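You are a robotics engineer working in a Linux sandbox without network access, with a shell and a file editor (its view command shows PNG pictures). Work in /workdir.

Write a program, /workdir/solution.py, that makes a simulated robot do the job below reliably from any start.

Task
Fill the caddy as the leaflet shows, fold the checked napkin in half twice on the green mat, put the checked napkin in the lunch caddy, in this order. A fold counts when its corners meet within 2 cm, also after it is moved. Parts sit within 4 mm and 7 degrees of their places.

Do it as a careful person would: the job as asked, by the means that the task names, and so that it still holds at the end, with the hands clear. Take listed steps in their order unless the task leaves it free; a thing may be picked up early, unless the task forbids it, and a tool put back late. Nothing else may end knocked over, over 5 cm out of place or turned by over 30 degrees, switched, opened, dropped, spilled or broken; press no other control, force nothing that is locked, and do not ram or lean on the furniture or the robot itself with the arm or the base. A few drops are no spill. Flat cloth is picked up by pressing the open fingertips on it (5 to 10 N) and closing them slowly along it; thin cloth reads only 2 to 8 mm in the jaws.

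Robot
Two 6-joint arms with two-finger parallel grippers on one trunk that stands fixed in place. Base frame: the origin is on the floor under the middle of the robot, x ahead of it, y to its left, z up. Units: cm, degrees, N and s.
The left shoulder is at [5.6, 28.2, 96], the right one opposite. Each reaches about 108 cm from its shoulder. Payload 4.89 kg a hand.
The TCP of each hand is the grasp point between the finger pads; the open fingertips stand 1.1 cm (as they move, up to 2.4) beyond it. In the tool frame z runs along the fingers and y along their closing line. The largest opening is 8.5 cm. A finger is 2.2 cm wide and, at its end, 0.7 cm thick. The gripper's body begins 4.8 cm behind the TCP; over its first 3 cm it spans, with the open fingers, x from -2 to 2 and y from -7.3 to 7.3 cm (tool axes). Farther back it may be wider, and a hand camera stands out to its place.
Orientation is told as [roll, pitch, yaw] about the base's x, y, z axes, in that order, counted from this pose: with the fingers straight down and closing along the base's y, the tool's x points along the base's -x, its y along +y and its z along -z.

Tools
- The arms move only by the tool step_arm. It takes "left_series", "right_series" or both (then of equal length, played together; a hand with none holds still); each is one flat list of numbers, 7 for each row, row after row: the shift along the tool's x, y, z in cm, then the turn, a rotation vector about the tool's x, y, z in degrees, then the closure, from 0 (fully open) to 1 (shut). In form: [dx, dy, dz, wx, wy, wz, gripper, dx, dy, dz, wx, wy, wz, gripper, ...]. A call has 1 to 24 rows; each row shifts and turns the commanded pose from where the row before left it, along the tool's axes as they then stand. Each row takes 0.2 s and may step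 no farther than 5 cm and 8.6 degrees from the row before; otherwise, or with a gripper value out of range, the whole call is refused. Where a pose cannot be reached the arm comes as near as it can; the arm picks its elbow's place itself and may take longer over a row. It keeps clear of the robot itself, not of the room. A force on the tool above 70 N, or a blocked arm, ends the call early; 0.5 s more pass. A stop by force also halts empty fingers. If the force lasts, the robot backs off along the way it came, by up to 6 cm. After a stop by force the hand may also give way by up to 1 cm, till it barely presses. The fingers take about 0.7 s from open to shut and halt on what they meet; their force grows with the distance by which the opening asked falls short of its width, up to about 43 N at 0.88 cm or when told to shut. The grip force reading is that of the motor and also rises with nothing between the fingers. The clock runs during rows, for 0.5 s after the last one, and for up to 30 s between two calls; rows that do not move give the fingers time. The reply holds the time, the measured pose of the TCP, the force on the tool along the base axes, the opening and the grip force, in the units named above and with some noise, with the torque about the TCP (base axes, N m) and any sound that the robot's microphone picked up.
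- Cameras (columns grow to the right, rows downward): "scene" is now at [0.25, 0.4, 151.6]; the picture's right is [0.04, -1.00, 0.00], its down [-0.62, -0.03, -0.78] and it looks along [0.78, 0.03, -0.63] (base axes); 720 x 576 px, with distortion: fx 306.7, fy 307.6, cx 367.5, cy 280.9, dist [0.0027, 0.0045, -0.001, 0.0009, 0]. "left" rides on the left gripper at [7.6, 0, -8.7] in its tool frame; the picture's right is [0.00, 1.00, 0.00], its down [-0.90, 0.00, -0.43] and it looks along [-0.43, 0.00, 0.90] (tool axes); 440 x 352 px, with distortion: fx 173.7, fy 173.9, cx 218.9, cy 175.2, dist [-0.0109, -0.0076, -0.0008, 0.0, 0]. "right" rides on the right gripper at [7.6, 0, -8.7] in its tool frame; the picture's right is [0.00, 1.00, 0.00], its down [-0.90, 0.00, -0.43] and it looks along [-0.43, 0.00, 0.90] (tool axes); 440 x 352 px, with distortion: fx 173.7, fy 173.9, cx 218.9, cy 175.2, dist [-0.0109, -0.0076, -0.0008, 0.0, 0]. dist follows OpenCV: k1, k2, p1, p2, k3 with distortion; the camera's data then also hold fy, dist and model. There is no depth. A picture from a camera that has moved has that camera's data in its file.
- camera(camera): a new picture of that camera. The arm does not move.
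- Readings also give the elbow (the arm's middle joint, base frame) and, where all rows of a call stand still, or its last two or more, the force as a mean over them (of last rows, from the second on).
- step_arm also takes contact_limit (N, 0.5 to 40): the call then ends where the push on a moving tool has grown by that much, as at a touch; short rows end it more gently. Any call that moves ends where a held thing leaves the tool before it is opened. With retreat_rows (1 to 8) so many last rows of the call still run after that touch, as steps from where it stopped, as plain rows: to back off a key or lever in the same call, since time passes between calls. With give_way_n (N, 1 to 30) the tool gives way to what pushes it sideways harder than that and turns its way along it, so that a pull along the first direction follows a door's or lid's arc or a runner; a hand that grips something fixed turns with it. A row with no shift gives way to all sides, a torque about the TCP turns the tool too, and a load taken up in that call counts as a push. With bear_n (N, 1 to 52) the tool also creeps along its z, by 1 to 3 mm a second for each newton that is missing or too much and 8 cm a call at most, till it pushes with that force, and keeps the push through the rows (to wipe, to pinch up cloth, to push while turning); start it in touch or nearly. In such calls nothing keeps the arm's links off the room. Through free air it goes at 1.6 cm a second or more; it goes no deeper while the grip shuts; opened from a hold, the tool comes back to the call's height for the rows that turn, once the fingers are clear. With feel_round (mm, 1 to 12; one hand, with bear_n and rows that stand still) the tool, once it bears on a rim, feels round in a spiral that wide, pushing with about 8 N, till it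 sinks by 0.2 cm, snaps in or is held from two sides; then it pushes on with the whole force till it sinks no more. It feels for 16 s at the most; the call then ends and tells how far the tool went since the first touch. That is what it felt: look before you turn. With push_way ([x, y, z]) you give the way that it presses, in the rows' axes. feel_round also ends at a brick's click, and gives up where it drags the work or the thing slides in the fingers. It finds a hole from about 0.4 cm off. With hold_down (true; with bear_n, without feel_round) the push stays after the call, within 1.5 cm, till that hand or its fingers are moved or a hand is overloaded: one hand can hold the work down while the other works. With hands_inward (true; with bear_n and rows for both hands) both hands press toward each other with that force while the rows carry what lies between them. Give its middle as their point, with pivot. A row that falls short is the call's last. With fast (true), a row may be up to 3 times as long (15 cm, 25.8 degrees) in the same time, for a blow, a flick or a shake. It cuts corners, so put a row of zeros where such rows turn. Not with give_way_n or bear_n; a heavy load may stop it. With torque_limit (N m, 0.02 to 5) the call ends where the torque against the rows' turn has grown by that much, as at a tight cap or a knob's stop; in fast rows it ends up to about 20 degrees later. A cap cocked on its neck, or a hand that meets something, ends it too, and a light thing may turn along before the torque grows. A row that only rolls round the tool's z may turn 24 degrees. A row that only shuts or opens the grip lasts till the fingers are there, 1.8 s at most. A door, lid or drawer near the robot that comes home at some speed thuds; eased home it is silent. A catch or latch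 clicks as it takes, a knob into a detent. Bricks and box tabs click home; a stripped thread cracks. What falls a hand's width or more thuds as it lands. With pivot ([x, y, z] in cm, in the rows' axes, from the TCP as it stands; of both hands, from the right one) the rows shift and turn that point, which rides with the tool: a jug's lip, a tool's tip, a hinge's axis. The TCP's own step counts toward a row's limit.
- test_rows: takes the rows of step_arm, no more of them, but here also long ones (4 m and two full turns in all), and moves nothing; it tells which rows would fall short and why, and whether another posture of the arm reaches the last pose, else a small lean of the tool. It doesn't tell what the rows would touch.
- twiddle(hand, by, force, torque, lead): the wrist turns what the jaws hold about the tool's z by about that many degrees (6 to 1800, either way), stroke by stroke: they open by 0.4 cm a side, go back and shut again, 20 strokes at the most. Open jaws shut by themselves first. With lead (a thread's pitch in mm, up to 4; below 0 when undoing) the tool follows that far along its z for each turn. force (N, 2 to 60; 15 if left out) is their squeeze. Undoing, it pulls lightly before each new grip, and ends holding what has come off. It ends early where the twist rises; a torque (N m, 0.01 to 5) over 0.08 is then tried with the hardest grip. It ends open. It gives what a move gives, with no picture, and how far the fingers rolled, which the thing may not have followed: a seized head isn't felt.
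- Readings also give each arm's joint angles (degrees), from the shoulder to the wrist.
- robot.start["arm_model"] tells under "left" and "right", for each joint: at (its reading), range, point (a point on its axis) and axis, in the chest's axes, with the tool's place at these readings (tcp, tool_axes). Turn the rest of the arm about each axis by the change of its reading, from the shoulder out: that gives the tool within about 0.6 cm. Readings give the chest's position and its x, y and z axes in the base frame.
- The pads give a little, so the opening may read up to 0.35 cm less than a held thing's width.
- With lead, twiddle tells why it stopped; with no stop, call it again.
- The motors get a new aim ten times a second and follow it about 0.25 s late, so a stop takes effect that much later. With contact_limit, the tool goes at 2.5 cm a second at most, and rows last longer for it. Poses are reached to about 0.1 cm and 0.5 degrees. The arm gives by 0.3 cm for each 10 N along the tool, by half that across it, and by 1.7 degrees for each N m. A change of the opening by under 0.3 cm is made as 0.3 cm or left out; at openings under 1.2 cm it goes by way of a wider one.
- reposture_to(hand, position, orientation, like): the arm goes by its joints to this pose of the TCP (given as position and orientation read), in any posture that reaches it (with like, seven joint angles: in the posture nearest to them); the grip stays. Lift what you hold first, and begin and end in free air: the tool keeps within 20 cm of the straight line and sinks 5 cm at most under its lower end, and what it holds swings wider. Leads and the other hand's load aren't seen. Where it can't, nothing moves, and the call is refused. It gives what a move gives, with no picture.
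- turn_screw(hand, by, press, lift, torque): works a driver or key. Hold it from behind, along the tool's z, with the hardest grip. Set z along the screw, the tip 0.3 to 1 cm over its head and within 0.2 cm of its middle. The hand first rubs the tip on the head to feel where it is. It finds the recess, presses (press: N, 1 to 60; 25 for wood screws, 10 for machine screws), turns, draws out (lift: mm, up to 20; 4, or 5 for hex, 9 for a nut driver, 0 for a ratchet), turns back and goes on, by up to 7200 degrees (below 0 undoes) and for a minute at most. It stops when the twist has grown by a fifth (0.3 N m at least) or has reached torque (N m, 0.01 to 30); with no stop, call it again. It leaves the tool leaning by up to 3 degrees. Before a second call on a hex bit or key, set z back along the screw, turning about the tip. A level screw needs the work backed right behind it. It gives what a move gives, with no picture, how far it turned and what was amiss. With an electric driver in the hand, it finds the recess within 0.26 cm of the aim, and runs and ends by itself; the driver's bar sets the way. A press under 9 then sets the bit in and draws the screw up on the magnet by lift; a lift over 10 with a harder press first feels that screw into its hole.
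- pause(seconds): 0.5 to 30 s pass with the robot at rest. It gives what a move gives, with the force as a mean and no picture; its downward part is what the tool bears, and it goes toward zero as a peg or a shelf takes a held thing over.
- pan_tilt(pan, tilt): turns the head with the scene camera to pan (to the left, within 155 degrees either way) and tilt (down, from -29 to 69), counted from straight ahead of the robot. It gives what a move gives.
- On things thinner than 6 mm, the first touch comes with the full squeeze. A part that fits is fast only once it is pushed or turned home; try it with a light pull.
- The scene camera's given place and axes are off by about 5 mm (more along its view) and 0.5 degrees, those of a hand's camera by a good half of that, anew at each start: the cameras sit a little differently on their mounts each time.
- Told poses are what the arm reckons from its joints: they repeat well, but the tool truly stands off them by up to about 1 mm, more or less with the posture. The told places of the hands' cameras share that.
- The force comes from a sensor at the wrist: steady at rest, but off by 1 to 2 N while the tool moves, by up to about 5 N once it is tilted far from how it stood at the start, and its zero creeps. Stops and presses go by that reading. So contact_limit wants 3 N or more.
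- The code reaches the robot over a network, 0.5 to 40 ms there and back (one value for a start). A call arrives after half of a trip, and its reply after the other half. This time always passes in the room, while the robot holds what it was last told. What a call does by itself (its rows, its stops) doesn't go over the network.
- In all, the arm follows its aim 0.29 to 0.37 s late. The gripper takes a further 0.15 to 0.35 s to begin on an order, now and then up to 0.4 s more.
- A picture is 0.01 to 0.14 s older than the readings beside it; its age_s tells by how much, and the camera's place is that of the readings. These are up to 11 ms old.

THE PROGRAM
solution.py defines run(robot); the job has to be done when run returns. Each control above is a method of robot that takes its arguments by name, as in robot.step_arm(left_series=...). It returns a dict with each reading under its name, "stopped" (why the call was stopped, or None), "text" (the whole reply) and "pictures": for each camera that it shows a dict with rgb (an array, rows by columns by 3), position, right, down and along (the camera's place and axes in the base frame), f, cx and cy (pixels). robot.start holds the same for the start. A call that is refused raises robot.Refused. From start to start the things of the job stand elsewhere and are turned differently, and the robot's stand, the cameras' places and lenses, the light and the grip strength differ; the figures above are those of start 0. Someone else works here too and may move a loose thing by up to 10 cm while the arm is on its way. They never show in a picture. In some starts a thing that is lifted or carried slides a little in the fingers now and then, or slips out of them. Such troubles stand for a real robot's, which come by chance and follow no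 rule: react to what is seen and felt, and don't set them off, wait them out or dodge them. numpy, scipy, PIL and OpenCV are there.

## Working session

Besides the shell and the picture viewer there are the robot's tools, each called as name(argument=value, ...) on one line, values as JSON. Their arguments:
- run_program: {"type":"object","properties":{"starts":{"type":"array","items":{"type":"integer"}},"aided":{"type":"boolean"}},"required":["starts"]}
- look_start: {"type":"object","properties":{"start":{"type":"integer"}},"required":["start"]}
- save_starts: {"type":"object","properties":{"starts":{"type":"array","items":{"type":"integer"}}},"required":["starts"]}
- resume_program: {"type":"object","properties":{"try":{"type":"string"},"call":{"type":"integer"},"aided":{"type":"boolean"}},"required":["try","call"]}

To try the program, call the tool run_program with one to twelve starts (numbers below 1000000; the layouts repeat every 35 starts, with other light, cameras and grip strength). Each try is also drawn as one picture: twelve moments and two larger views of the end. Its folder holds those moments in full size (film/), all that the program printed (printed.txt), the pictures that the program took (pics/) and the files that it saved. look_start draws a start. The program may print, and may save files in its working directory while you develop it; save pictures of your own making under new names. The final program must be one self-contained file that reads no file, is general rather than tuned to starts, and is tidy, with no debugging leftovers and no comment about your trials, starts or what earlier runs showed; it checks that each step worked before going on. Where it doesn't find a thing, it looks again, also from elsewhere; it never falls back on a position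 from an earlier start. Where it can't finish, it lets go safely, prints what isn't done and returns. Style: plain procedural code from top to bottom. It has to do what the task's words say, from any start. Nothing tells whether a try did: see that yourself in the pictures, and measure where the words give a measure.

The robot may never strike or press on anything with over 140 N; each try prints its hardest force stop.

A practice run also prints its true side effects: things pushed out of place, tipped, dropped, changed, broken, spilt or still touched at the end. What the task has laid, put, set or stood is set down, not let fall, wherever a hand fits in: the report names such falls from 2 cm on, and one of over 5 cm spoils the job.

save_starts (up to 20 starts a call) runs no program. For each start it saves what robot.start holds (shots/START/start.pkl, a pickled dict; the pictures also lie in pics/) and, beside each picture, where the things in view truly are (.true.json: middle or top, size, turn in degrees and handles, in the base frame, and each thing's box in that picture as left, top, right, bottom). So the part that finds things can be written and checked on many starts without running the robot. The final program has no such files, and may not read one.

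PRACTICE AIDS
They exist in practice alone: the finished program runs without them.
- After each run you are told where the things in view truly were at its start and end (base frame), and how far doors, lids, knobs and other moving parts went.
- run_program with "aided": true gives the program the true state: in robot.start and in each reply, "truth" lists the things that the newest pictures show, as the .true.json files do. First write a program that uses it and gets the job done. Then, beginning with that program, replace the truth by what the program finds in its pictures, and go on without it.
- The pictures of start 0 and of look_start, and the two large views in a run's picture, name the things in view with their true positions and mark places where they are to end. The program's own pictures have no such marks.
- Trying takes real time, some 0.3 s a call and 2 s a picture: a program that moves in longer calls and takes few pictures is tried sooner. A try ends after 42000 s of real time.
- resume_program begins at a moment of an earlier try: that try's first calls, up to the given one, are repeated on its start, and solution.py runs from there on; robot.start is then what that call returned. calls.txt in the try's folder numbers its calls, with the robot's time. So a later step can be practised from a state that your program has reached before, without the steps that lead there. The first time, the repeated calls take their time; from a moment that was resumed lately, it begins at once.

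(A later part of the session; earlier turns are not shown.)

```bash
cd /workdir; cat src/c_vision.py
```

```text
# ---------------------------------------------------------------- pictures

def eye_of(pic, mount=None):
    """The camera's true place and axes: the told ones, with the right camera's mount error taken out."""
    if mount is None:
        mount = state['mount'] if pic['name'] == 'right' else np.zeros(6)
    axes = np.array([pic['right'], pic['down'], pic['along']]).T
    return pic['position'] + axes @ mount[:3], axes @ turned(mount[3:], 1)


def project(pic, points, mount=None):
    """Pixels (column, row) of points; those behind the camera land outside the picture."""
    eye, axes = eye_of(pic, mount)
    seen = (np.asarray(points, float) - eye) @ axes
    x, y = np.moveaxis(np.clip(seen[..., :2] / np.maximum(seen[..., 2:], 1e-3), -1.8, 1.8), -1, 0)
    k1, k2, p1, p2, k3 = pic['dist']
    r = np.minimum(x * x + y * y, 3.0)
    grow = 1 + k1 * r + k2 * r ** 2 + k3 * r ** 3
    return np.stack([pic['cx'] + pic['f'] * (x * grow + 2 * p1 * x * y + p2 * (r + 2 * x * x)),
                     pic['cy'] + pic['fy'] * (y * grow + p1 * (r + 2 * y * y) + 2 * p2 * x * y)], -1)


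def pick(image, pixels):
    """The image's values at the nearest pixels, its border's for those outside."""
    return image[np.clip(np.rint(pixels[..., 1]), 0, image.shape[0] - 1).astype(int),
                 np.clip(np.rint(pixels[..., 0]), 0, image.shape[1] - 1).astype(int)]


def cover(mask, pixels, value=0):
    return cv2.fillConvexPoly(mask, cv2.convexHull(pixels.astype(np.int32)), value)


def colour_shares(pixels, ground, palette):
    """For each colour of a palette, how surely each pixel has it; the ground's colour sets the white balance."""
    logs = np.log((pixels + 6) / (ground + 6))
    spread = np.array([0.08, 0.1, 0.3], np.float32)
    shade = np.stack([logs[..., 0] - logs[..., 1], logs[..., 2] - logs[..., 1], logs.mean(-1)], -1) / spread
    misses = np.full((len(palette), *pixels.shape[:-1]), np.inf, np.float32)
    for miss, line in zip(misses, palette.values()):
        line = np.array(line, np.float32) / spread
        for first, step in zip(line, np.diff(line, axis=0)):
            along = np.clip((shade - first) @ step / (step @ step), 0, 1)
            np.minimum(miss, np.linalg.norm(shade - first - along[..., None] * step, axis=-1), out=miss)
    weights = np.exp(-2.5 * (misses - np.min(misses, axis=0)))
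    return dict(zip(palette, weights / weights.sum(0)))


def colours_in(pic):
    """For each colour, how surely each pixel of a picture has it."""
    rgb = cv2.GaussianBlur(pic['rgb'], (0, 0), 0.6)
    red, green, blue = np.moveaxis(rgb, -1, 0)
    greenish = (green > 1.03 * red) & (green > 1.1 * blue) & (green > 50)
    if greenish.mean() > 0.01:
        state['mat colour'] = np.median(rgb[greenish], axis=0)
    colours = colour_shares(rgb, state['mat colour'], COLOURS)
    if state['caddy'] is not None and state['seated'] < len(LEAFLET):
        tray = cover(0 * pic['free'], project(pic, on_caddy([(x, y, RIM) for x, y in TRAY])), 1) * pic['free'] > 0
        if tray.sum() > 2000:
            for name, share in colour_shares(rgb[tray], np.median(rgb[tray], axis=0), TRAY_COLOURS).items():
                colours[name][tray] = share
    return colours


def take(robot, hand='right'):
    """A new picture from a hand's camera, with its colours and a mask of the pixels that the hand leaves free."""
    pic = dict(robot.camera(camera=hand)['pictures'][hand], name=hand)
    pic['rgb'] = pic['rgb'].astype(np.float32)
    pic['free'] = np.pad(np.ones(np.subtract(pic['rgb'].shape[:2], 6), np.uint8), 3)
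    position, axes = measured(hand)
    balls = hand_balls(reading(hand, 'grip_width'))[:-5]
    centres = position + balls[:, :3] @ axes.T
    depths = (centres - pic['position']) @ pic['along']
    for pixel, radius in zip(project(pic, centres), balls[:, 3] * pic['f'] / depths):
        cv2.circle(pic['free'], tuple(int(v) for v in pixel), int(1.25 * radius + (4 if radius > 13 else 1)), 0, -1)
    pic['colours'] = colours_in(pic)
    return pic


def ring(foot, axis, height, radius, angles, toward=(1, 0.01, 0.01)):
    """Points round an axis; angles (radians) count from the side that faces the direction toward."""
    front = toward - axis * np.sum(toward * axis, axis=-1, keepdims=True)
    front = (front / np.linalg.norm(front, axis=-1, keepdims=True))[..., None, :]
    angles = np.asarray(angles, float)[:, None]
    side = np.cross(axis, front)
    return (foot + axis * height)[..., None, :] + radius * (np.cos(angles) * front + np.sin(angles) * side)


def free_of(pic, bodies):
    """The picture's mask of free pixels without those that these parts (kind, foot, axis) cover."""
    free = pic['free'].copy()
    for kind, foot, axis in bodies:
        part = PARTS[kind]
        ends = [ring(foot, axis, height, part['radius'] + 0.2, np.arange(12) * np.pi / 6)
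                for height in (0, part['height'])]
        cover(free, project(pic, np.concatenate(ends)))
    return free


def edge_strengths(pic, pixels, normals, reach):
    """How sharply the colour changes along each normal, in quarter pixels out to reach on both sides."""
    offsets = np.arange(-reach - 2, reach + 2.1, 0.25)
    spots = (pixels[:, None] + normals[:, None] * offsets[:, None]).astype(np.float32)
    values = cv2.remap(pic['rgb'], spots[..., 0], spots[..., 1], cv2.INTER_CUBIC)
    return np.linalg.norm(gaussian_filter1d(values, 2.5, axis=1, order=1), axis=2)[:, 8:-8]


def edge_pixels(pic, free, shape, values):
    """Where a shape's edges should show: pixels, normals and whether each is in free view."""
    pixels, ahead = shape(values, pic)
    along = (ahead - pixels) / np.maximum(np.linalg.norm(ahead - pixels, axis=1, keepdims=True), 1e-9)
    return pixels, along[:, ::-1] * [1, -1], pick(free, pixels) > 0


def search_edges(views, shape, values, spans, count=13):
    """The values, within spans of the given ones, that lay a shape's edges best on those in the views."""
    trials = np.stack(np.meshgrid(*[np.linspace(-span, span, count) for span in spans]), -1).reshape(-1, len(spans))
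    score = np.zeros(len(trials))
    for pic, free in views:
        pixels, normals, seen = edge_pixels(pic, free, shape, values)
        slopes = [((shape(values + nudge, pic)[0] - pixels) * normals).sum(1) / 0.01
                  for nudge in 0.01 * np.eye(len(values))]
        offsets = (trials @ slopes)[:, seen]
        if seen.any():
            reach = int(min(np.abs(offsets).max(), 40)) + 1
            strength = edge_strengths(pic, pixels[seen], normals[seen], reach)
            strength = cv2.GaussianBlur(strength / (strength + 2.5), (13, 1), 2)
            columns = np.clip(np.rint(4 * (offsets + reach)), 0, 8 * reach).astype(int)
            score += strength[np.arange(seen.sum()), columns].sum(1)
    return values + trials[score.argmax()]


def fit_edges(views, shape, values, spreads, reaches=(2.5, 1.5, 1.5)):
    """Fit a shape's values to the edges in views (picture, mask); also gives the share of its edges found."""
    start = values = np.array(values, float)
    for reach in reaches:
        targets, expected = [], 0
        for pic, free in views:
            pixels, normals, seen = edge_pixels(pic, free, shape, values)
            strength = edge_strengths(pic, pixels, normals, reach)
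            best = np.clip(strength.argmax(1), 1, strength.shape[1] - 2)
            before, peak, after = (strength[np.arange(len(best)), best + k] for k in (-1, 0, 1))
            fine = np.clip(0.5 * (before - after) / np.minimum(before - 2 * peak + after, -1e-6), -1, 1)
            found = seen & (peak >= before) & (peak >= after) & (peak > 1.0)
            targets.append((pic, pixels + normals * ((best + fine) / 4 - reach)[:, None], normals, found))
            expected += seen.sum()

        def misses(trial):
            return np.concatenate([((shape(trial, pic)[0] - spots) * normals).sum(1)[found]
                                   for pic, spots, normals, found in targets] + [0.3 * (trial - start) / spreads])

        fit = least_squares(misses, values, loss='cauchy', f_scale=0.4, max_nfev=12)
        values = fit.x
    return values, np.sum(np.abs(fit.fun[:-len(values)]) < 0.7) / max(expected, 20)


def table_grid(low, high, pitch, height=0.0):
    """Points on a level grid between two corners, so high over the mat."""
    x, y = np.meshgrid(np.arange(low[0], high[0], pitch), np.arange(low[1], high[1], pitch), indexing='ij')
    return np.stack([x, y, np.full(x.shape, state['table'] + height)], -1)


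# ---------------------------------------------------------------- the caddy

def on_caddy(points, pose=None):
    """Base frame places of points given in the caddy's frame; a pose is x, y, turn and the mat's height."""
    x, y, turn, table = (*state['caddy'], state['table']) if pose is None else pose
    return np.asarray(points, float) @ turned(UP, turn).T + [x, y, table]


def in_caddy(points):
    return (points - on_caddy([0, 0, 0])) @ turned(UP, state['caddy'][2])


def caddy_edges():
    """Points on the caddy's top edges, and points a little farther along those edges."""
    length, width = CADDY_HALF
    lines = [((length, -width, BLOCK_TOP), (length, width, BLOCK_TOP)),
             ((BLOCK_FRONT, -width + 1, BLOCK_TOP), (BLOCK_FRONT, width - 1, BLOCK_TOP))]
    lines += [((BLOCK_FRONT, y, BLOCK_TOP), (length, y, BLOCK_TOP)) for y in (-width, width)]
    both = []
    for ahead in (0, 0.003):
        shares = np.linspace(0.05, 0.95, 16)[:, None] + ahead
        points = [np.add(first, shares * np.subtract(second, first)) for first, second in lines]
        points += [ring(np.array([x, y, 0]), UP, BLOCK_TOP, radius, np.arange(28) * np.pi / 14 + ahead)
                   for x, y, radius in HOLES.values()]
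        both.append(np.concatenate(points))
    return np.array(both)


CADDY_EDGES = caddy_edges()


def caddy_shape(values, pic):
    return project(pic, on_caddy(CADDY_EDGES, (*values, state['table'])))


def spot_caddy(pic):
    """A rough pose of the caddy: a wooden rectangle of its size with the mat all round it."""
    grid = table_grid((45, -65), (125, 65), 0.5, BLOCK_TOP)
    pixels = project(pic, grid)
    colours = {name: pick(share * pic['free'], pixels) for name, share in pic['colours'].items()}
    wooden = colours['wood'] + colours['orange'] + 0.5 * (colours['grey'] + colours['yellow']) - colours['mat']
    offsets = np.stack(np.meshgrid(*[np.arange(-25, 25.1, 0.5)] * 2, indexing='ij'), -1)
    best = (0.0, None)
    for turn in range(-30, 31, 3):
        beyond = (np.abs(offsets @ turned(UP, turn)[:2, :2]) - CADDY_HALF).max(-1)
        inside, outside = (beyond < 0) & (beyond > -4), (beyond > 0) & (beyond < 4)
        score = cv2.filter2D(wooden.astype(np.float32), -1, inside / inside.sum() - outside / outside.sum(),
                             borderType=cv2.BORDER_CONSTANT)
        if score.max() > best[0]:
            best = (score.max(), np.array([*grid.reshape(-1, 3)[score.argmax(), :2], turn]))
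    log('spot_caddy', best)  #DBG
    return best[1] if best[0] > 0.7 else None


def calibrate(pics):
    """From several views of the caddy, learn the right camera's mount error and the mat's height."""
    def shape(values, pic):
        return project(pic, on_caddy(CADDY_EDGES, values[:4]), values[4:])

    start = [*state['caddy'], state['table'], *state['mount']]
    values, share = fit_edges([(pic, pic['free']) for pic in pics], shape, start,
                              [2, 2, 5, 2, 0.3, 0.3, 0.3, 0.4, 0.4, 0.4], reaches=(6, 4, 3, 2, 1.5, 1.5))
    log('calibrate', values, share)  #DBG
    if share > 0.6:
        state.update(caddy=values[:3], table=values[3], mount=values[4:])
    return share > 0.6


def track_caddy(pic, bodies, spans=(0.6, 0.6, 1.5)):
    """Bring the caddy's pose up to date from one picture; False if it isn't near where it was."""
    views = [(pic, free_of(pic, bodies))]
    start = search_edges(views, caddy_shape, state['caddy'], spans)
    values, share = fit_edges(views, caddy_shape, start, [0.3, 0.3, 0.5])
    log('track', values, share)  #DBG
    if share > 0.5:
        state['caddy'] = values
    return share > 0.5


# ---------------------------------------------------------------- the parts

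def seat_of(hole, level):
    return on_caddy([*HOLES[hole][:2], level])


def depth_of(level):
    """How deep a part whose foot stands so high is sunk in the block, or in the cup under it."""
    return BLOCK_TOP - FLOOR if level == FLOOR else 0.9


def seated_bodies():
    return [(kind, seat_of(hole, level), UP) for kind, hole, level in LEAFLET[:state['seated']]]


def known_bodies(but=None):
    """The seated parts and the loose ones, but for the loose one with this index."""
    return seated_bodies() + [body for index, body in enumerate(state['loose']) if index != but]


def middle_of(kind, foot, axis):
    return foot + axis * PARTS[kind]['height'] / 2


def part_outline(pic, kind, foot, axis, sunk=0.0):
    """Points on the edges of a part, sunk so deep in a hole, and a little farther along; hidden ones out of sight."""
    part, toward = PARTS[kind], eye_of(pic)[0] - foot
    front = unit(toward - axis * (toward @ axis))
    flank = np.arccos(min(part['radius'] / (toward @ front), 0.9))
    spots = [(height, radius, side * angle, 0, 0.01, *whence) for height, radius, first, last, whence in part['rings']
             for angle in np.radians(np.linspace(first, last, 6)) for side in (-1, 1)]
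    spots += [(height, radius, side * flank, 0.01, 0, *ALWAYS) for low, high, radius in part['sides']
              for height in np.arange(low, high, 0.5) for side in (-1, 1)]
    height, radius, angle, rise, turn, low, high = np.array([spot for spot in spots if spot[0] >= sunk]).T[..., None]
    height, angle = np.array([height, height + rise]), np.array([angle, angle + turn])
    points = foot + height * axis + radius * (np.cos(angle) * front + np.sin(angle) * np.cross(axis, front))
    return np.where((low < toward @ axis) & (toward @ axis <= high), points, foot + 1000 * np.array(pic['right']))


def colour_score(views, kind, feet, axis):
    """How well the colours in the views agree with a part of this kind at each of the feet, up to 1."""
    part = PARTS[kind]
    total, weight = 0.0, 0.0
    for pic, free in views:
        toward = eye_of(pic)[0] - feet
        slant = np.linalg.norm(np.cross(toward, axis), axis=-1) - part['radius']
        trust = np.clip(2.5 * slant / np.linalg.norm(toward, axis=-1), 0, 1) * 20 / np.linalg.norm(toward, axis=-1)
        height, radius, body = part['patches'][1]
        probes = [(*patch, (-0.7, 0, 0.7), 1 / 12) for patch in part['patches']]
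        probes += [(height, radius + 0.7, body, (-1.6, 1.6), -0.2), (-0.9, radius, body, (-0.4, 0.4), -0.1)]
        for height, radius, colour, angles, worth in probes:
            pixels = project(pic, ring(feet, axis, height, radius, angles, toward))
            seen = pick(free, pixels) * trust[..., None]
            total = total + worth * (seen * pick(pic['colours'][colour], pixels)).sum(-1)
            weight = weight + max(worth, 0) * seen.sum(-1)
    return total / np.maximum(weight, 0.4)


def fit_standing(views, kind, foot, span=0.8, sunk=0.0):
    """Refine where an upright part stands; also gives the share of its edges found."""
    def shape(values, pic):
        return project(pic, part_outline(pic, kind, np.array([*values, foot[2]]), UP, sunk))

    values, share = fit_edges(views, shape, search_edges(views, shape, foot[:2], (span, span)), [1, 1])
    return np.array([*values, foot[2]]), share


def fit_held(pic, kind, foot, axis, margin):
    """The foot and axis of a held part; it has slid or swung between the pads if that fits better by margin."""
    position, axes = measured('right')

    def pose(values):
        swing = turned(axes[:, 1], values[1])
        return position + swing @ (foot + values[0] * axis - position), swing @ axis

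    def shape(values, pic):
        return project(pic, part_outline(pic, kind, *pose(values)))

    views = [(pic, pic['free'])]
    unmoved = fit_edges(views, shape, [0, 0], [0.01, 0.1])[1]
    starts = [search_edges(views, shape, np.array([slide, 0]), (0.9, 15), 25) for slide in (-0.2, -1.8)]
    fits = [fit_edges(views, shape, start, [0.3, 3]) for start in [np.zeros(2)] + starts]
    values, share = max(fits, key=lambda fit: fit[1])
    log('held', kind, unmoved, values, share)  #DBG
    return pose(values) if share > max(unmoved + margin, 0.4) else (foot, axis)


def resting_height(points):
    """How high over the mat a thing at these places rests: on the mat, in the tray or on the block."""
    local = in_caddy(points)
    within = (np.abs(local[..., :2]) < CADDY_HALF).all(-1)
    return within * np.where(local[..., 0] > BLOCK_FRONT, BLOCK_TOP, FLOOR)


def views_of(pics, foot, bodies):
    """The pictures with masks of what the hand, the caddy's walls and these other parts leave in view of a part."""
    (length, width), views = CADDY_HALF, []
    for pic in pics:
        free = free_of(pic, [body for body in bodies if 1.0 < np.linalg.norm(body[1][:2] - foot[:2]) and
                             np.linalg.norm(body[1] - pic['position']) < np.linalg.norm(foot - pic['position'])])
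        eye, place = in_caddy(pic['position']), in_caddy(foot)
        for across, wall in ((0, [(-length, 0.8 - length), (-width, width)]),
                             (1, [(-length, BLOCK_FRONT), (-width, 0.8 - width)]),
                             (1, [(-length, BLOCK_FRONT), (width - 0.8, width)])):
            if (eye[across] > np.mean(wall[across])) != (place[across] > np.mean(wall[across])):
                cover(free, project(pic, on_caddy(list(itertools.product(*wall, (0, RIM + 0.15))))))
        views.append((pic, free))
    return views


def lacking(bodies):
    """The kind of each part that is neither seated nor among these bodies."""
    wanted, kinds = ([entry[0] for entry in entries] for entries in (LEAFLET[state['seated']:], bodies))
    return [kind for index, kind in enumerate(wanted) if wanted[:index].count(kind) >= kinds.count(kind)]


def gap_between(body, other):
    """Roughly how far apart two parts are; below zero if they would overlap."""
    cores, radii = [], [PARTS[some[0]]['radius'] for some in (body, other)]
    for (kind, foot, axis), radius in zip((body, other), radii):
        cores.append(foot + axis * np.linspace(radius, PARTS[kind]['height'] - radius, 5)[:, None])
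    return np.linalg.norm(cores[0][:, None] - cores[1], axis=2).min() - sum(radii)


def crowded(body, others):
    return any(gap_between(body, other) < -0.6 for other in others)


def search_grid(pitch):
    """The places where a loose part may be, at the height on which it would rest."""
    grid = table_grid(state['caddy'][:2] - [23, 40], state['caddy'][:2] + [28, 50], pitch)
    return grid + UP * resting_height(grid)[..., None]


def find_standing(pics):
    """The parts (kind, foot, axis) that are not known yet and plainly stand upright in the pictures."""
    grid, wanted, known = search_grid(0.5), lacking(state['loose']), known_bodies()
    views = [(pic, pic['free']) for pic in pics]
    candidates = []
    for kind in set(wanted):
        score = colour_score(views, kind, grid, UP)
        for _, foot, _ in known:
            score[np.linalg.norm(grid[..., :2] - foot[:2], axis=-1) < 3] = 0
        for _ in range(wanted.count(kind) + 3):
            rough = grid.reshape(-1, 3)[score.argmax()]
            if score.max() > 0.35:
                foot, share = fit_standing(views, kind, rough)
                candidates.append((share * colour_score(views, kind, foot, UP), (kind, foot, UP)))
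            score[np.linalg.norm(grid - rough, axis=-1) < 2.5] = 0
    found = []
    for worth, body in sorted(candidates, key=lambda candidate: -candidate[0]):
        if worth > 0.2: log('  cand', *body[:2], worth, 'TAKEN' * bool(worth > 0.38 and body[0] in lacking(state['loose'] + found) and not crowded(body, found + known)))  #DBG
        if worth > 0.38 and body[0] in lacking(state['loose'] + found) and not crowded(body, found + known):
            found.append(body)
    return found


# ---------------------------------------------------------------- parts that have fallen

def suspects(views, earlier, kind):
    """Places, the likeliest first, that show a part's colour in these views and did not in the earlier ones."""
    _, radius, colour = PARTS[kind]['patches'][0]
    grid = search_grid(0.4) + UP * radius
    shares = [sum(pick(pic['colours'][colour] * free, project(pic, grid)) for pic, free in some) /
              np.maximum(sum(pick(free, project(pic, grid)) for pic, free in some), 1.5) for some in (views, earlier)]
    score = cv2.GaussianBlur(shares[0] - shares[1], (0, 0), 2.5)
    places = []
    while len(places) < 3 and score.max() > 0.12:
        places.append(grid.reshape(-1, 3)[score.argmax()])
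        log('  suspect', kind, places[-1], score.max())  #DBG
        score[np.linalg.norm(grid - places[-1], axis=-1) < 4.5] = 0
    return places


def edge_directions(pic):
    """For each pixel, how much the edges around it face each way: the three numbers of a structure tensor."""
    across, down = (cv2.Sobel(pic['rgb'], cv2.CV_32F, *order) / 8 for order in ((1, 0), (0, 1)))
    tensor = np.stack([(across * across).sum(2), (across * down).sum(2), (down * down).sum(2)], -1)
    return cv2.GaussianBlur(tensor / (tensor[..., :1] + tensor[..., 2:] + 60), (0, 0), 1.5)


def edge_score(views, directions, kind, feet, axis):
    """How well the edges in the views agree with a part at each of the feet, which lie near each other."""
    total, weight = 0.0, 0.0
    for (pic, free), tensor in zip(views, directions):
        outline = part_outline(pic, kind, feet.mean(0), axis)
        x, y = np.diff(project(pic, outline), axis=0)[0].T
        facing = np.stack([y * y - x * x / 2, -3 * x * y, x * x - y * y / 2], -1) / (x * x + y * y + 1e-12)[:, None]
        pixels = project(pic, outline[0] + (feet - feet.mean(0))[:, None])
        total = total + (pick(free, pixels) * (pick(tensor, pixels) * facing).sum(-1)).sum(-1)
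        weight = weight + pick(free, pixels).sum(-1)
    return total / np.maximum(weight, 60)


def seam_shows(views, kind, foot, axis):
    """From -1 to 1: how much more sharply a part's colour changes where its cap begins than at its other end."""
    part, sharpness = PARTS[kind], np.full(2, 1e-4)
    if 'seam' not in part:
        return 0.0
    heights = part['seam'] + np.linspace(-0.7, 0.7, 29)
    for pic, free in views:
        toward = eye_of(pic)[0] - middle_of(kind, foot, axis)
        pixels = project(pic, [[ring(foot, axis, height, part['radius'], np.linspace(-0.7, 0.7, 15), toward)
                                for height in end] for end in (heights, part['height'] - heights)]).astype(np.float32)
        if pick(free, pixels).all():
            profiles = [cv2.remap(pic['rgb'], *end.transpose(2, 0, 1), cv2.INTER_CUBIC).mean(1) for end in pixels]
            bends = gaussian_filter1d(np.log(np.maximum(profiles, 0) + 6), 2, axis=1, order=2)[:, 5:-5]
            sharpness += np.linalg.norm(bends, axis=2).max(1) * np.linalg.norm(np.cross(unit(toward), axis)) ** 2
    return (sharpness[0] - sharpness[1]) / sharpness.sum()


def fit_fallen(views, kind, middle, axis):
    """Refine the foot and axis of a part that lies or leans; also gives the share of its edges found."""
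    across = unit(np.cross(axis, [0.001, 0, 1]))

    def pose(values):
        leaned = unit(axis + values[3] * across + values[4] * np.cross(across, axis))
        return middle + values[:3] - leaned * PARTS[kind]['height'] / 2, leaned

    def shape(values, pic):
        return project(pic, part_outline(pic, kind, *pose(values)))

    start = search_edges(views, shape, np.zeros(5), (0.45, 0.45, 0.3, 0.15, 0.15), 7)
    values, share = fit_edges(views, shape, start, [1, 1, 0.5, 0.3, 0.3])
    return (*pose(values), share)


def rough_poses(views, kind, place):
    """For each of many axes, upright first: how well a part near a place agrees with the views, its foot, the axis."""
    part, poses = PARTS[kind], []
    directions = [edge_directions(pic) for pic, _ in views]
    grid = table_grid(place - part['height'] / 2, place + part['height'] / 2, 0.4).reshape(-1, 3)
    grid = np.vstack([grid + UP * (resting_height(grid)[:, None] + raised) for raised in (0, 0.6, -0.6, 1.5, 3)])
    for tilt in (0, 22, 45, 68, 90, 112, 180):
        for yaw in np.linspace(0, 360, max(round(24 * np.sin(np.radians(tilt))), 1), endpoint=False):
            axis = turned(UP, yaw) @ turned([0, 1, 0], tilt) @ UP
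            rise = part['radius'] * np.hypot(*axis[:2]) + part['height'] / 2 * abs(axis[2])
            feet = grid + UP * rise - axis * part['height'] / 2
            colour = colour_score(views, kind, feet, axis)
            likely = np.argsort(-colour)[:400]
            score = np.maximum(colour[likely] + 0.4, 0) * edge_score(views, directions, kind, feet[likely], axis)
            poses.append((score.max(), feet[likely[score.argmax()]], axis))
    return poses


def fit_anyhow(views, kind, place):
    """How well, at best, a part that stands, leans or lies near a place fits the views; and its kind, foot and axis."""
    (_, foot, _), *fallen = rough_poses(views, kind, place)
    foot, share = fit_standing(views, kind, np.array([*foot[:2], state['table'] + resting_height(foot)]))
    fits = [(foot, UP, share + 0.1)]
    for _, foot, axis in sorted(fallen, key=lambda pose: -pose[0])[:6]:
        both = [fit_fallen(views, kind, middle_of(kind, foot, axis), way) for way in (axis, -axis)]
        log('    both', [(middle_of(kind, *fit[:2]), fit[1], fit[2], colour_score(views, kind, *fit[:2]), seam_shows(views, kind, *fit[:2])) for fit in both])  #DBG
        fit = max(both, key=lambda fit: fit[2] + 0.3 * seam_shows(views, kind, *fit[:2]))
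        if fit[1][2] < 0.98:
            fits.append(fit)
    return max([(share * np.sqrt(max(colour_score(views, kind, foot, axis), 0)), (kind, foot, axis))
                for foot, axis, share in fits if not crowded((kind, foot, axis), known_bodies())],
               key=lambda fit: fit[0], default=(0, None))
```

```bash
cd /workdir; cat src/d_fill.py
```

```text
# ---------------------------------------------------------------- filling the caddy

def part_posts(kind, foot, axis):
    """Upright cylinders (x, y, radius, top) that stand for a part."""
    part, slant = PARTS[kind], np.hypot(*axis[:2])
    inset = 0.6 * part['radius'] * slant
    centres = foot + axis * np.linspace(inset, part['height'] - inset, 2 + int(4 * slant))[:, None]
    return [(x, y, part['radius'], z + part['radius'] * slant) for x, y, z in centres]


def posts_of(bodies):
    """Upright cylinders that stand for the caddy and these parts."""
    length, width = CADDY_HALF - 0.4
    wall = [(x, y, RIM) for x in np.arange(-length, BLOCK_FRONT, 1) for y in (-width, width)]
    wall += [(-length, y, RIM) for y in np.arange(-width, width, 1)]
    wall += [(BLOCK_FRONT + 0.5, y, BLOCK_TOP) for y in np.arange(-width, width, 1)]
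    block = itertools.product(np.linspace(BLOCK_FRONT + 2, length - 1.6, 4), np.linspace(-9.3, 9.3, 7), [BLOCK_TOP])
    posts = [(x, y, 0.5, top) for x, y, top in on_caddy(wall)] + [(x, y, 2, top) for x, y, top in on_caddy(list(block))]
    return np.array(posts + [post for body in bodies for post in part_posts(*body)])


def room_for(body, posts):
    """The least gap, seen from above, between a part and posts."""
    own = np.array(part_posts(*body))[:, None]
    return (np.linalg.norm(own[..., :2] - posts[:, :2], axis=2) - own[..., 2] - posts[:, 2]).min()


def look_from(robot, place, tilt, heading):
    """A picture from the right hand at a place in the caddy's frame."""
    travel(robot, 'right', on_caddy(place), hand_axes(tilt, heading + state['caddy'][2]), WIDE)
    return take(robot)


def find_caddy(robot):
    """Look over the table, from one place after another, till the caddy is found."""
    for y in (-13, -35, 10, 30) * 2:
        state['caddy'] = None
        travel(robot, 'right', [74, y, state['table'] + 30], hand_axes(5))
        pic = take(robot)
        state['caddy'] = spot_caddy(pic)
        if state['caddy'] is not None and track_caddy(pic, seated_bodies(), (1.5, 1.5, 3)):
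            return
    raise GiveUp('the caddy is nowhere to be seen')


def learn_camera(robot):
    """Calibrate the right camera on the caddy's holes; gives the first picture taken, which overlooks the caddy."""
    views = [OVERVIEW, ((6, 0, 20), 18, 0), ((9, -7, 17), 25, -55), ((10, 0, 15), 38, 5), ((8, 6, 17), 25, 70)]
    for _ in range(3):
        find_caddy(robot)
        pics = [look_from(robot, *view) for view in views]
        if calibrate(pics) and all(track_caddy(pic, []) for pic in pics[:2]):
            return pics[0]
    raise GiveUp("the caddy's holes can't be made out")


def find_fallen(robot, pics, kind):
    """Look closely wherever a missing part's colour has newly turned up; gives a list of that part, if it is found."""
    known = known_bodies()
    views = [(pic, free_of(pic, known)) for pic in pics]
    for place in suspects(views, state['first views'] or [(pics[0], 0 * pics[0]['free'])], kind):
        close = []
        for way in ((-0.5, 0), (-0.1, 0.55), (-0.1, -0.55)):
            travel(robot, 'right', *viewing_pose('right', place[:2], 26, way), WIDE)
            close.append(take(robot))
        views = views_of(close, place, known)
        worth, body = fit_anyhow(views, kind, place)
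        log('CLOSE', kind, place, '->', *((middle_of(*body), body[2]) if body else (place * 0, UP)), float(worth))  #DBG
        if worth > 0.33 and kind == max(lacking(state['loose']), key=lambda some: colour_score(views, some, *body[1:])):
            return [body]
    return []


def survey(robot, overview=None):
    """Find the parts that are still to be seated, from more and more places."""
    state['loose'] = []
    pics = [overview or look_from(robot, *OVERVIEW)]
    if not track_caddy(pics[0], seated_bodies()):
        find_caddy(robot)
        pics = [look_from(robot, *OVERVIEW)]
    rounds = [[((-8, -20, 22), 18, 10), ((-8, 18, 22), 22, 25)],
              [((-16, 24, 20), 15, -10), ((-16, 0, 20), 15, 0), ((-16, -26, 20), 15, 10)],
              [((4, -24, 20), 25, 10), ((4, 22, 20), 35, 20)]]
    for views in rounds:
        pics += [look_from(robot, *view) for view in views]
        state['loose'] += find_standing(pics)
        for kind in lacking(state['loose']):
            state['loose'] += find_fallen(robot, pics, kind)
        if not lacking(state['loose']):
            break
    state['first views'] = state['first views'] or [(pic, free_of(pic, state['loose'])) for pic in pics]
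    report_loose()  #DBG


def plan_grasp(index, seat):
    """How much room there is, at best, to pick and to seat a loose part, and the tilt and headings for that."""
    kind, foot, axis = state['loose'][index]
    part, plans = PARTS[kind], [(0.0, None)]
    around_seat = posts_of([body for body in seated_bodies() if np.linalg.norm(body[1][:2] - seat[:2]) > 1])
    around_foot = posts_of(known_bodies(but=index))

    def options(place, tilt, headings, slack, posts):
        grasp, top = place + UP * part['hold'], np.array([*place[:2], state['table'] + part['hold'] + 11.5])
        return [(clearance(grasp, axes, 2 * part['radius'] + slack, posts), heading)
                for heading in headings for axes in [hand_axes(tilt, heading)]
                if min(spare_reach('right', grasp, axes), spare_reach('right', top, axes)) > 0.8]

    for tilt in (20, 26, 32, 38) if axis[2] == 1 else ():
        seat_room, seat_heading = max(options(seat, tilt, range(-50, 66, 5), 0.9, around_seat), default=(-1, 0),
                                      key=lambda option: min(option[0], 1.2) - 0.002 * abs(option[1] - 10))
        for room, heading in options(foot, tilt, range(-80, 111, 5), 1.8, around_foot):
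            worth = min(seat_room, room, 1.2) + 0.2 * min(room, 2) - 0.002 * abs(heading - seat_heading)
            plans.append((worth - 0.008 * (tilt - 20) - 0.1, (index, tilt, heading, seat_heading)))
    return max(plans, key=lambda plan: plan[0])


def still_there(pic, index, span):
    """Where a loose part stands by this picture, or None if it isn't at its place any more."""
    kind, foot, axis = state['loose'][index]
    views = views_of([pic], foot, known_bodies())
    foot, share = fit_standing(views, kind, foot, span)
    colour = colour_score(views, kind, foot, axis)
    log('there', kind, foot - state['loose'][index][1], share, colour)  #DBG
    return foot if share > 0.35 and colour > 0.12 and share + colour > 0.7 else None


def others_moved(pic, index):
    """Whether a part near the one to be picked has left the place where the picture should show it."""
    for kind, foot, axis in state['loose']:
        if 1 < np.linalg.norm(foot - state['loose'][index][1]) < 18:
            views = views_of([pic], foot, known_bodies())
            pixels = project(pic, np.vstack([ring(foot, axis, height, PARTS[kind]['radius'], np.arange(6))
                                             for height in np.linspace(0, PARTS[kind]['height'], 5)]))
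            oblique = np.linalg.norm(foot[:2] - pic['position'][:2]) > 9
            if oblique and pick(views[0][1], pixels).mean() > 0.9 and colour_score(views, kind, foot, axis) < 0.15:
                log('OTHER MOVED', kind, foot)  #DBG
                return True
    return False


def holding(kind):
    return reading('right', 'grip_width') > 2 * PARTS[kind]['radius'] - 0.55 and reading('right', 'gripper_force') > 5


def pick_up(robot, index, axes):
    """Grasp a loose part; gives its foot and axis in the tool's frame, or None if it wasn't there to grasp."""
    kind, foot, _ = state['loose'][index]
    part = PARTS[kind]
    travel(robot, 'right', [*foot[:2], state['table'] + part['hold'] + 10.5], axes, 2 * part['radius'] + 1.8)
    pic = take(robot)
    foot = still_there(pic, index, 0.8)
    if foot is None or others_moved(pic, index):
        return None
    for _ in range(2):
        state['loose'][index] = (kind, foot, UP)
        if move(robot, {'right': [(foot + UP * part['hold'], axes)]}, step=1.0, contact_limit=10):
            return None
        foot = still_there(take(robot), index, 0.5)
        if foot is None:
            return None
        if np.linalg.norm(foot + UP * part['hold'] - measured('right')[0]) < 0.35:
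            break
    set_jaws(robot, ['right'], [2 * part['radius'] - 0.7])
    log('grip', reading('right', 'grip_width'), reading('right', 'gripper_force'))  #DBG
    if not holding(kind):
        set_jaws(robot, ['right'], [2 * part['radius'] + 1.8])
        return None
    del state['loose'][index]
    position, axes = measured('right')
    return (axes.T @ (foot - position)) * [1, 0, 1], axes.T @ UP


def lean_of(grasp):
    """How far the fingers lean while they hold upright a part that has this foot and axis in the tool's frame."""
    return np.degrees(np.arctan2(-grasp[1][0], -grasp[1][2]))


def carrying_pose(grasp, foot, heading):
    """The hand's pose that holds a part upright at foot."""
    axes = hand_axes(lean_of(grasp), heading)
    return foot - axes @ grasp[0], axes


def held_pose(grasp):
    position, axes = measured('right')
    return position + axes @ grasp[0], axes @ grasp[1]


def carry(robot, kind, grasp, goal, heading):
    """Lift the held part and bring it over goal by the way that lets it stay lowest; False if it was lost."""
    foot = held_pose(grasp)[0]
    start = np.array([*foot[:2], bearing(np.cross(measured('right')[1][:, 1], UP))])
    end = np.array([*goal[:2], heading])
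    posts = posts_of(known_bodies())
    bends = on_caddy([(x, y, 0) for x in (-13, -6, 1) for y in (-16, -8, 0, 8, 16)])
    best = (np.inf, None, None)
    for bend in [(start + end) / 2] + [np.array([x, y, (start[2] + heading) / 2]) for x, y, _ in bends]:
        way = np.vstack([np.linspace(start, bend, 10), np.linspace(bend, end, 10)])
        gaps = np.linalg.norm(way[:, None, :2] - posts[:, :2], axis=2).min(0) - posts[:, 2] - PARTS[kind]['radius']
        height = max(posts[gaps < 1.5, 3].max(initial=0) + 2.6, goal[2] + 1.5, foot[2])
        toll = 0.04 * np.linalg.norm(np.diff(way[:, :2], axis=0), axis=1).sum()
        while height + toll < best[0]:
            if all(clearance(*carrying_pose(grasp, np.array([x, y, height]), turn), state['width']['right'] + 0.7, posts) > 1
                   for x, y, turn in way):
                best = (height + toll, height, bend)
            height += 0.5
    route = [carrying_pose(grasp, np.array([x, y, best[1]]), turn) for x, y, turn in (start, best[2], end)]
    log('carry', kind, 'height', best[1] - state['table'], 'bend', best[2])  #DBG
    lost = move(robot, {'right': route[:1]}, step=1.5, rest=0) or move(robot, {'right': route[1:]}, step=2.5, rest=2)
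    return not lost and holding(kind)


def lower(robot, grasp, goal, heading, depth):
    """Lower the held part toward goal, the last depth by touch; gives how far short of goal it stopped."""
    over = carrying_pose(grasp, goal + UP * (depth + 0.6), heading)
    move(robot, {'right': [over]}, step=1.5, contact_limit=6)
    if np.linalg.norm(measured('right')[0] - over[0]) < 0.5:
        if np.linalg.norm((measured('right')[0] - over[0])[:2]) > 0.06:
            move(robot, {'right': [over]}, rest=0)
        move(robot, {'right': [carrying_pose(grasp, goal - UP * 0.5, heading)]}, step=0.25, rest=0, contact_limit=5)
    return held_pose(grasp)[0][2] - goal[2]


def release(robot, kind):
    set_jaws(robot, ['right'], [2 * PARTS[kind]['radius'] + 0.9])
    position, axes = measured('right')
    move(robot, {'right': [within_reach('right', [*position[:2], state['table'] + 17], axes)]}, step=2.5, rest=2)


def resting_pose(kind, grasp, spot, heading, upright):
    """The hand's pose that has the held part stand or lie on a spot."""
    if upright:
        return carrying_pose(grasp, spot, heading)
    axes = hand_axes(lean_of(grasp) - 90 * np.sign(lean_of(grasp)), heading)
    return spot + UP * PARTS[kind]['radius'] - axes @ middle_of(kind, *grasp), axes


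def can_rest(kind, grasp, upright):
    """Whether a part held like this can be stood, or laid, without the hand leaning too far or meeting the mat."""
    position, axes = resting_pose(kind, grasp, np.zeros(3), 0, upright)
    lean, spare = (64, 0.5) if upright else (52, -0.5)
    return -axes[2, 2] > np.cos(np.radians(lean)) and position[2] > underside(axes, 2 * PARTS[kind]['radius']) + spare


def plan_rest(kind, grasp):
    """The roomiest pose in which to let go of a held part: upright, or else lying so that it can be stood up next."""
    radius, posts, plans = PARTS[kind]['radius'], posts_of(known_bodies()), [(0.0, None)]
    spots = on_caddy([(x, y, 0) for x in range(-13, 1, 3) for y in (-22, -19, -16, -4, 0, 4, *range(16, 32, 3))])
    spots += UP * resting_height(spots)[:, None]
    ways = [upright for upright in (True, False) if can_rest(kind, grasp, upright)]
    for spot, heading, upright in itertools.product(spots, range(-110, 151, 10), ways):
        poses = [resting_pose(kind, grasp, spot, heading, upright)]
        if not upright:
            poses.append((spot + UP * (radius + 0.8), hand_axes(-30 * np.sign(lean_of(grasp)), heading)))
        if all(comfortable(*pose, UP * 12) for pose in poses):
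            body = (kind, poses[0][0] + poses[0][1] @ grasp[0], poses[0][1] @ grasp[1])
            room = min(room_for(body, posts), *(clearance(*pose, 2 * radius + 1.8, posts) for pose in poses))
            apart = min([6] + [gap_between(body, other) for other in state['loose']])
            if room > 0.3:
                worth = 3 * upright + min(room, 2.5) + 0.1 * apart + 0.3 * resting_height(spot)
                plans.append((worth - 0.002 * abs(heading - 20), poses[0]))
    log('rest', kind, 'ways', ways, 'lean', lean_of(grasp), len(plans), *[(w, p and (p[0], bearing(np.cross(p[1][:, 1], UP)))) for w, p in [max(plans, key=lambda plan: plan[0])]])  #DBG
    return max(plans, key=lambda plan: plan[0])[1]


def set_aside(robot, kind, grasp):
    """Set the held part down on a free place, or where it is if there is none."""
    here, here_axes = measured('right')
    position, axes = plan_rest(kind, grasp) or (None, None)
    touched = False
    if position is not None:
        high = state['table'] + 17
        heading = np.mean([(bearing(np.cross(some[:, 1], UP)) + 160) % 360 - 160 for some in (here_axes, axes)])
        route = [([*here[:2], high], here_axes), ([*(here + position)[:2] / 2, high], hand_axes(0, heading)),
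                 ([*position[:2], high], axes), (position + UP * 7, axes)]
        if not move(robot, {'right': [within_reach('right', *pose) for pose in route]}, step=2.0):
            touched = move(robot, {'right': [(position + UP * 1.2, axes)]}, step=1.0, contact_limit=6)
    if holding(kind) and not touched:
        shift(robot, ['right'], UP * (state['table'] + 1 - measured('right')[0][2]), step=0.25, rest=0, contact_limit=4)
    note(robot, 'set down')  #DBG
    release(robot, kind)


def plan_lift(body, posts):
    """The pose and opening that grasp a fallen part across its axis, if possible so that it can be stood up; or None."""
    kind, foot, axis = body
    part, plans = PARTS[kind], [(-np.inf, None)]
    across, floor = 2 * part['radius'], state['table'] + resting_height(middle_of(*body))
    headings = [heading for heading in range(-110, 151, 4) if abs(hand_axes(0, heading)[:, 1] @ axis) < 0.036]
    for heading, tilt, roll in itertools.product(headings[::len(headings) // 12 + 1], range(-45, 46, 5), range(-24, 25, 8)):
        axes = turned(axis, roll) @ hand_axes(tilt, heading)
        upward = unit(UP - axes[:, 1] * axes[2, 1])
        for along, width in itertools.product((0.3, 1.5, -1.2), (across + 1.8, across + 0.9)):
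            aim = middle_of(*body) + axis * along
            back = max(floor + 0.25 + max(underside(axes, width), underside(axes, across)) - aim[2], 0) / -axes[2, 2]
            position = aim - back * axes[:, 2]
            grasp = (axes.T @ (foot - position), axes.T @ axis)
            nearest = (grasp[0] + grasp[1] * [[0], [part['height']]])[:, 2].min() - part['radius'] * abs(grasp[1][0])
            if back > tip_depth(across) - 0.5 or nearest < -4.4 or not comfortable(position, axes, upward * 12):
                continue
            room = min(clearance(position + upward * rise, axes, width, posts) for rise in (0, 4))
            stands = can_rest(kind, grasp, True)
            if room > 0.15 and (stands or can_rest(kind, grasp, False)):
                worth = min(room, 0.7) + stands * (0.9 - 0.005 * abs(lean_of(grasp))) + 0.2 * width
                plans.append((worth - 0.01 * abs(roll) - 0.1 * abs(along) - 0.002 * abs(tilt), (position, axes, width)))
    return max(plans, key=lambda plan: plan[0])[1]


def lift_fallen(robot, index, position, axes, width):
    """Grasp a fallen part and set it down on a free place."""
    kind, foot, axis = state['loose'].pop(index)
    log('LIFT', kind, position, 'heading', bearing(np.cross(axes[:, 1], UP)), 'z', axes[:, 2], 'y', axes[:, 1], width)  #DBG
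    travel(robot, 'right', position + 12 * unit(UP - axes[:, 1] * axes[2, 1]), axes, width)
    move(robot, {'right': [(position, axes)]}, step=1.0, contact_limit=8)
    note(robot, 'at it'); peek(robot, 'right')  #DBG
    if np.linalg.norm(measured('right')[0] - position) < 0.6:
        set_jaws(robot, ['right'], [2 * PARTS[kind]['radius'] - 0.7])
    if not holding(kind):
        return release(robot, kind)
    position, axes = measured('right')
    held_axis = unit(axes.T @ axis * [1, 0, 1])
    held_middle = axes.T @ (middle_of(kind, foot, axis) - position) * [1, 0, 1]
    set_aside(robot, kind, (held_middle - held_axis * PARTS[kind]['height'] / 2, held_axis))


def roll_clear(robot, body, posts):
    """Roll a lying part under the shut fingertips to where it can be grasped; False if there is no such place."""
    kind, foot, axis = body
    top = middle_of(*body) + UP * PARTS[kind]['radius']
    axes = hand_axes(0, (bearing(axis) + 160) % 180 - 70)
    position = tip_pose(top, axes)[0]
    if abs(axis[2]) > 0.2 or clearance(position, axes, 0, posts) < 0 or spare_reach('right', position, axes) < 1:
        return False
    for way in (axes[:, 0], -axes[:, 0]):
        rolled = (kind, foot + 2.2 * way, axis)
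        if room_for((kind, foot + way, axis), posts) > 0 and room_for(rolled, posts) > 0 and plan_lift(rolled, posts):
            log('ROLL', kind, way)  #DBG
            travel(robot, 'right', position + UP * 11, axes, 0)
            for start in (position, position + 1.1 * way):
                move(robot, {'right': [(start + UP * 1.0, axes)]}, step=1.0, contact_limit=6)
                shift(robot, ['right'], UP * -1.5, step=0.2, rest=0, contact_limit=3)
                shift(robot, ['right'], 2.2 * way, step=0.25, rest=2, bear_n=4)
                note(robot, 'rolled'); peek(robot, 'right')  #DBG
                shift(robot, ['right'], UP * 1.0, step=0.5)
            return True
    return False


def shift_part(robot, index):
    """Move a loose part to a free place, standing it up if it has fallen; False if it can't be got at."""
    body, posts = state['loose'][index], posts_of(known_bodies(but=index))
    if body[2][2] < 1:
        plan = plan_lift(body, posts)
        if plan is None:
            return roll_clear(robot, body, posts)
        lift_fallen(robot, index, *plan)
    else:
        plan = plan_grasp(index, on_caddy([-6, 0, FLOOR]))[1]
        grasp = plan and pick_up(robot, index, hand_axes(*plan[1:3]))
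        if grasp:
            set_aside(robot, body[0], grasp)
    return plan is not None


def clear_up(robot, wanted):
    """Make one of these loose parts fit to be picked: shift it, or else the nearest part that is in its way."""
    gaps = [min((gap_between(body, other) for other in wanted), default=np.inf) for body in state['loose']]
    for index in np.argsort(gaps):
        if gaps[index] < 5 and shift_part(robot, index):
            break


def insert(robot, grasp, heading, kind, hole, level):
    """Put the held part in its place; True once it has gone all the way down and has been let go."""
    depth = depth_of(level)
    ahead = turned(UP, heading)[:, 0]
    arrived = carry(robot, kind, grasp, seat_of(hole, level) + UP * (depth + 1.0), heading)
    for nudge, margin in ((0, 0.2), (0, 0.05), (0.2, 1), (-0.2, 1), (0.4, 1), (-0.4, 1)) if arrived else ():
        pic = take(robot)
        pose = fit_held(pic, kind, *held_pose(grasp), margin)
        if not track_caddy(pic, seated_bodies() + [(kind, *pose)]):
            break
        position, axes = measured('right')
        grasp = (axes.T @ (pose[0] - position), axes.T @ pose[1])
        seat = seat_of(hole, level) + nudge * ahead
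        if spare_reach('right', *carrying_pose(grasp, seat + UP * (depth + 1.5), heading)) < 0.3:
            break
        short = lower(robot, grasp, seat, heading, depth)
        log('lowered', kind, 'short', short, reading('right', 'force'), reading('right', 'grip_width'))  #DBG
        if short < 0.4 * depth + 0.1 or not holding(kind):
            release(robot, kind)
            return True
        shift(robot, ['right'], UP * 1.5, step=1.0, rest=2)
    if holding(kind):
        set_aside(robot, kind, grasp)
    return False


def sits_right(pic, kind, hole, level):
    """Whether the picture shows a part at its place in the caddy."""
    seat = seat_of(hole, level)
    foot, share = fit_standing(views_of([pic], seat, seated_bodies()), kind, seat, 0.2, depth_of(level))
    height, radius, colour = PARTS[kind]['patches'][-1]
    top = ring(seat, UP, height, radius, np.linspace(-0.7, 0.7, 7), pic['position'] - seat)
    coloured = pick(pic['colours'][colour], project(pic, top)).mean()
    log('sits', kind, foot - seat, share, coloured)  #DBG
    return share > 0.38 and coloured > 0.1 and np.linalg.norm(foot - seat) < 0.45


def seat_part(robot, kind, hole, level):
    """Pick a part of this kind and put it in its place; True once it is seen to sit there."""
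    for _ in range(9):
        plans = [plan_grasp(index, seat_of(hole, level)) for index, body in enumerate(state['loose']) if body[0] == kind]
        plan = max(plans, key=lambda option: option[0], default=(0, None))[1]
        log('PLAN', kind, plan and (state['loose'][plan[0]][1], plan[1:]))  #DBG
        grasp = None
        if plan is None:
            clear_up(robot, [body for body in state['loose'] if body[0] == kind])
        else:
            index, tilt, heading, seat_heading = plan
            grasp = pick_up(robot, index, hand_axes(tilt, heading))
        if grasp and insert(robot, grasp, seat_heading, kind, hole, level) and sits_right(take(robot), kind, hole, level):
            return True
        robot.pause(seconds=2)
        log('RETRY', kind)  #DBG
        survey(robot)
        elsewhere = [body for body in state['loose'] if np.linalg.norm((middle_of(*body) - seat_of(hole, level))[:2]) > 1.5]
        if kind in lacking(elsewhere) and sits_right(look_from(robot, (*HOLES[hole][:2], 18), 25, 10), kind, hole, level):
            state['loose'] = elsewhere
            return True
    return False


def fill_caddy(robot):
    """Seat the parts in the leaflet's order; True if all of them sit."""
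    survey(robot, learn_camera(robot))
    while state['seated'] < len(LEAFLET) and seat_part(robot, *LEAFLET[state['seated']]):
        state['seated'] += 1
    return state['seated'] == len(LEAFLET)
```

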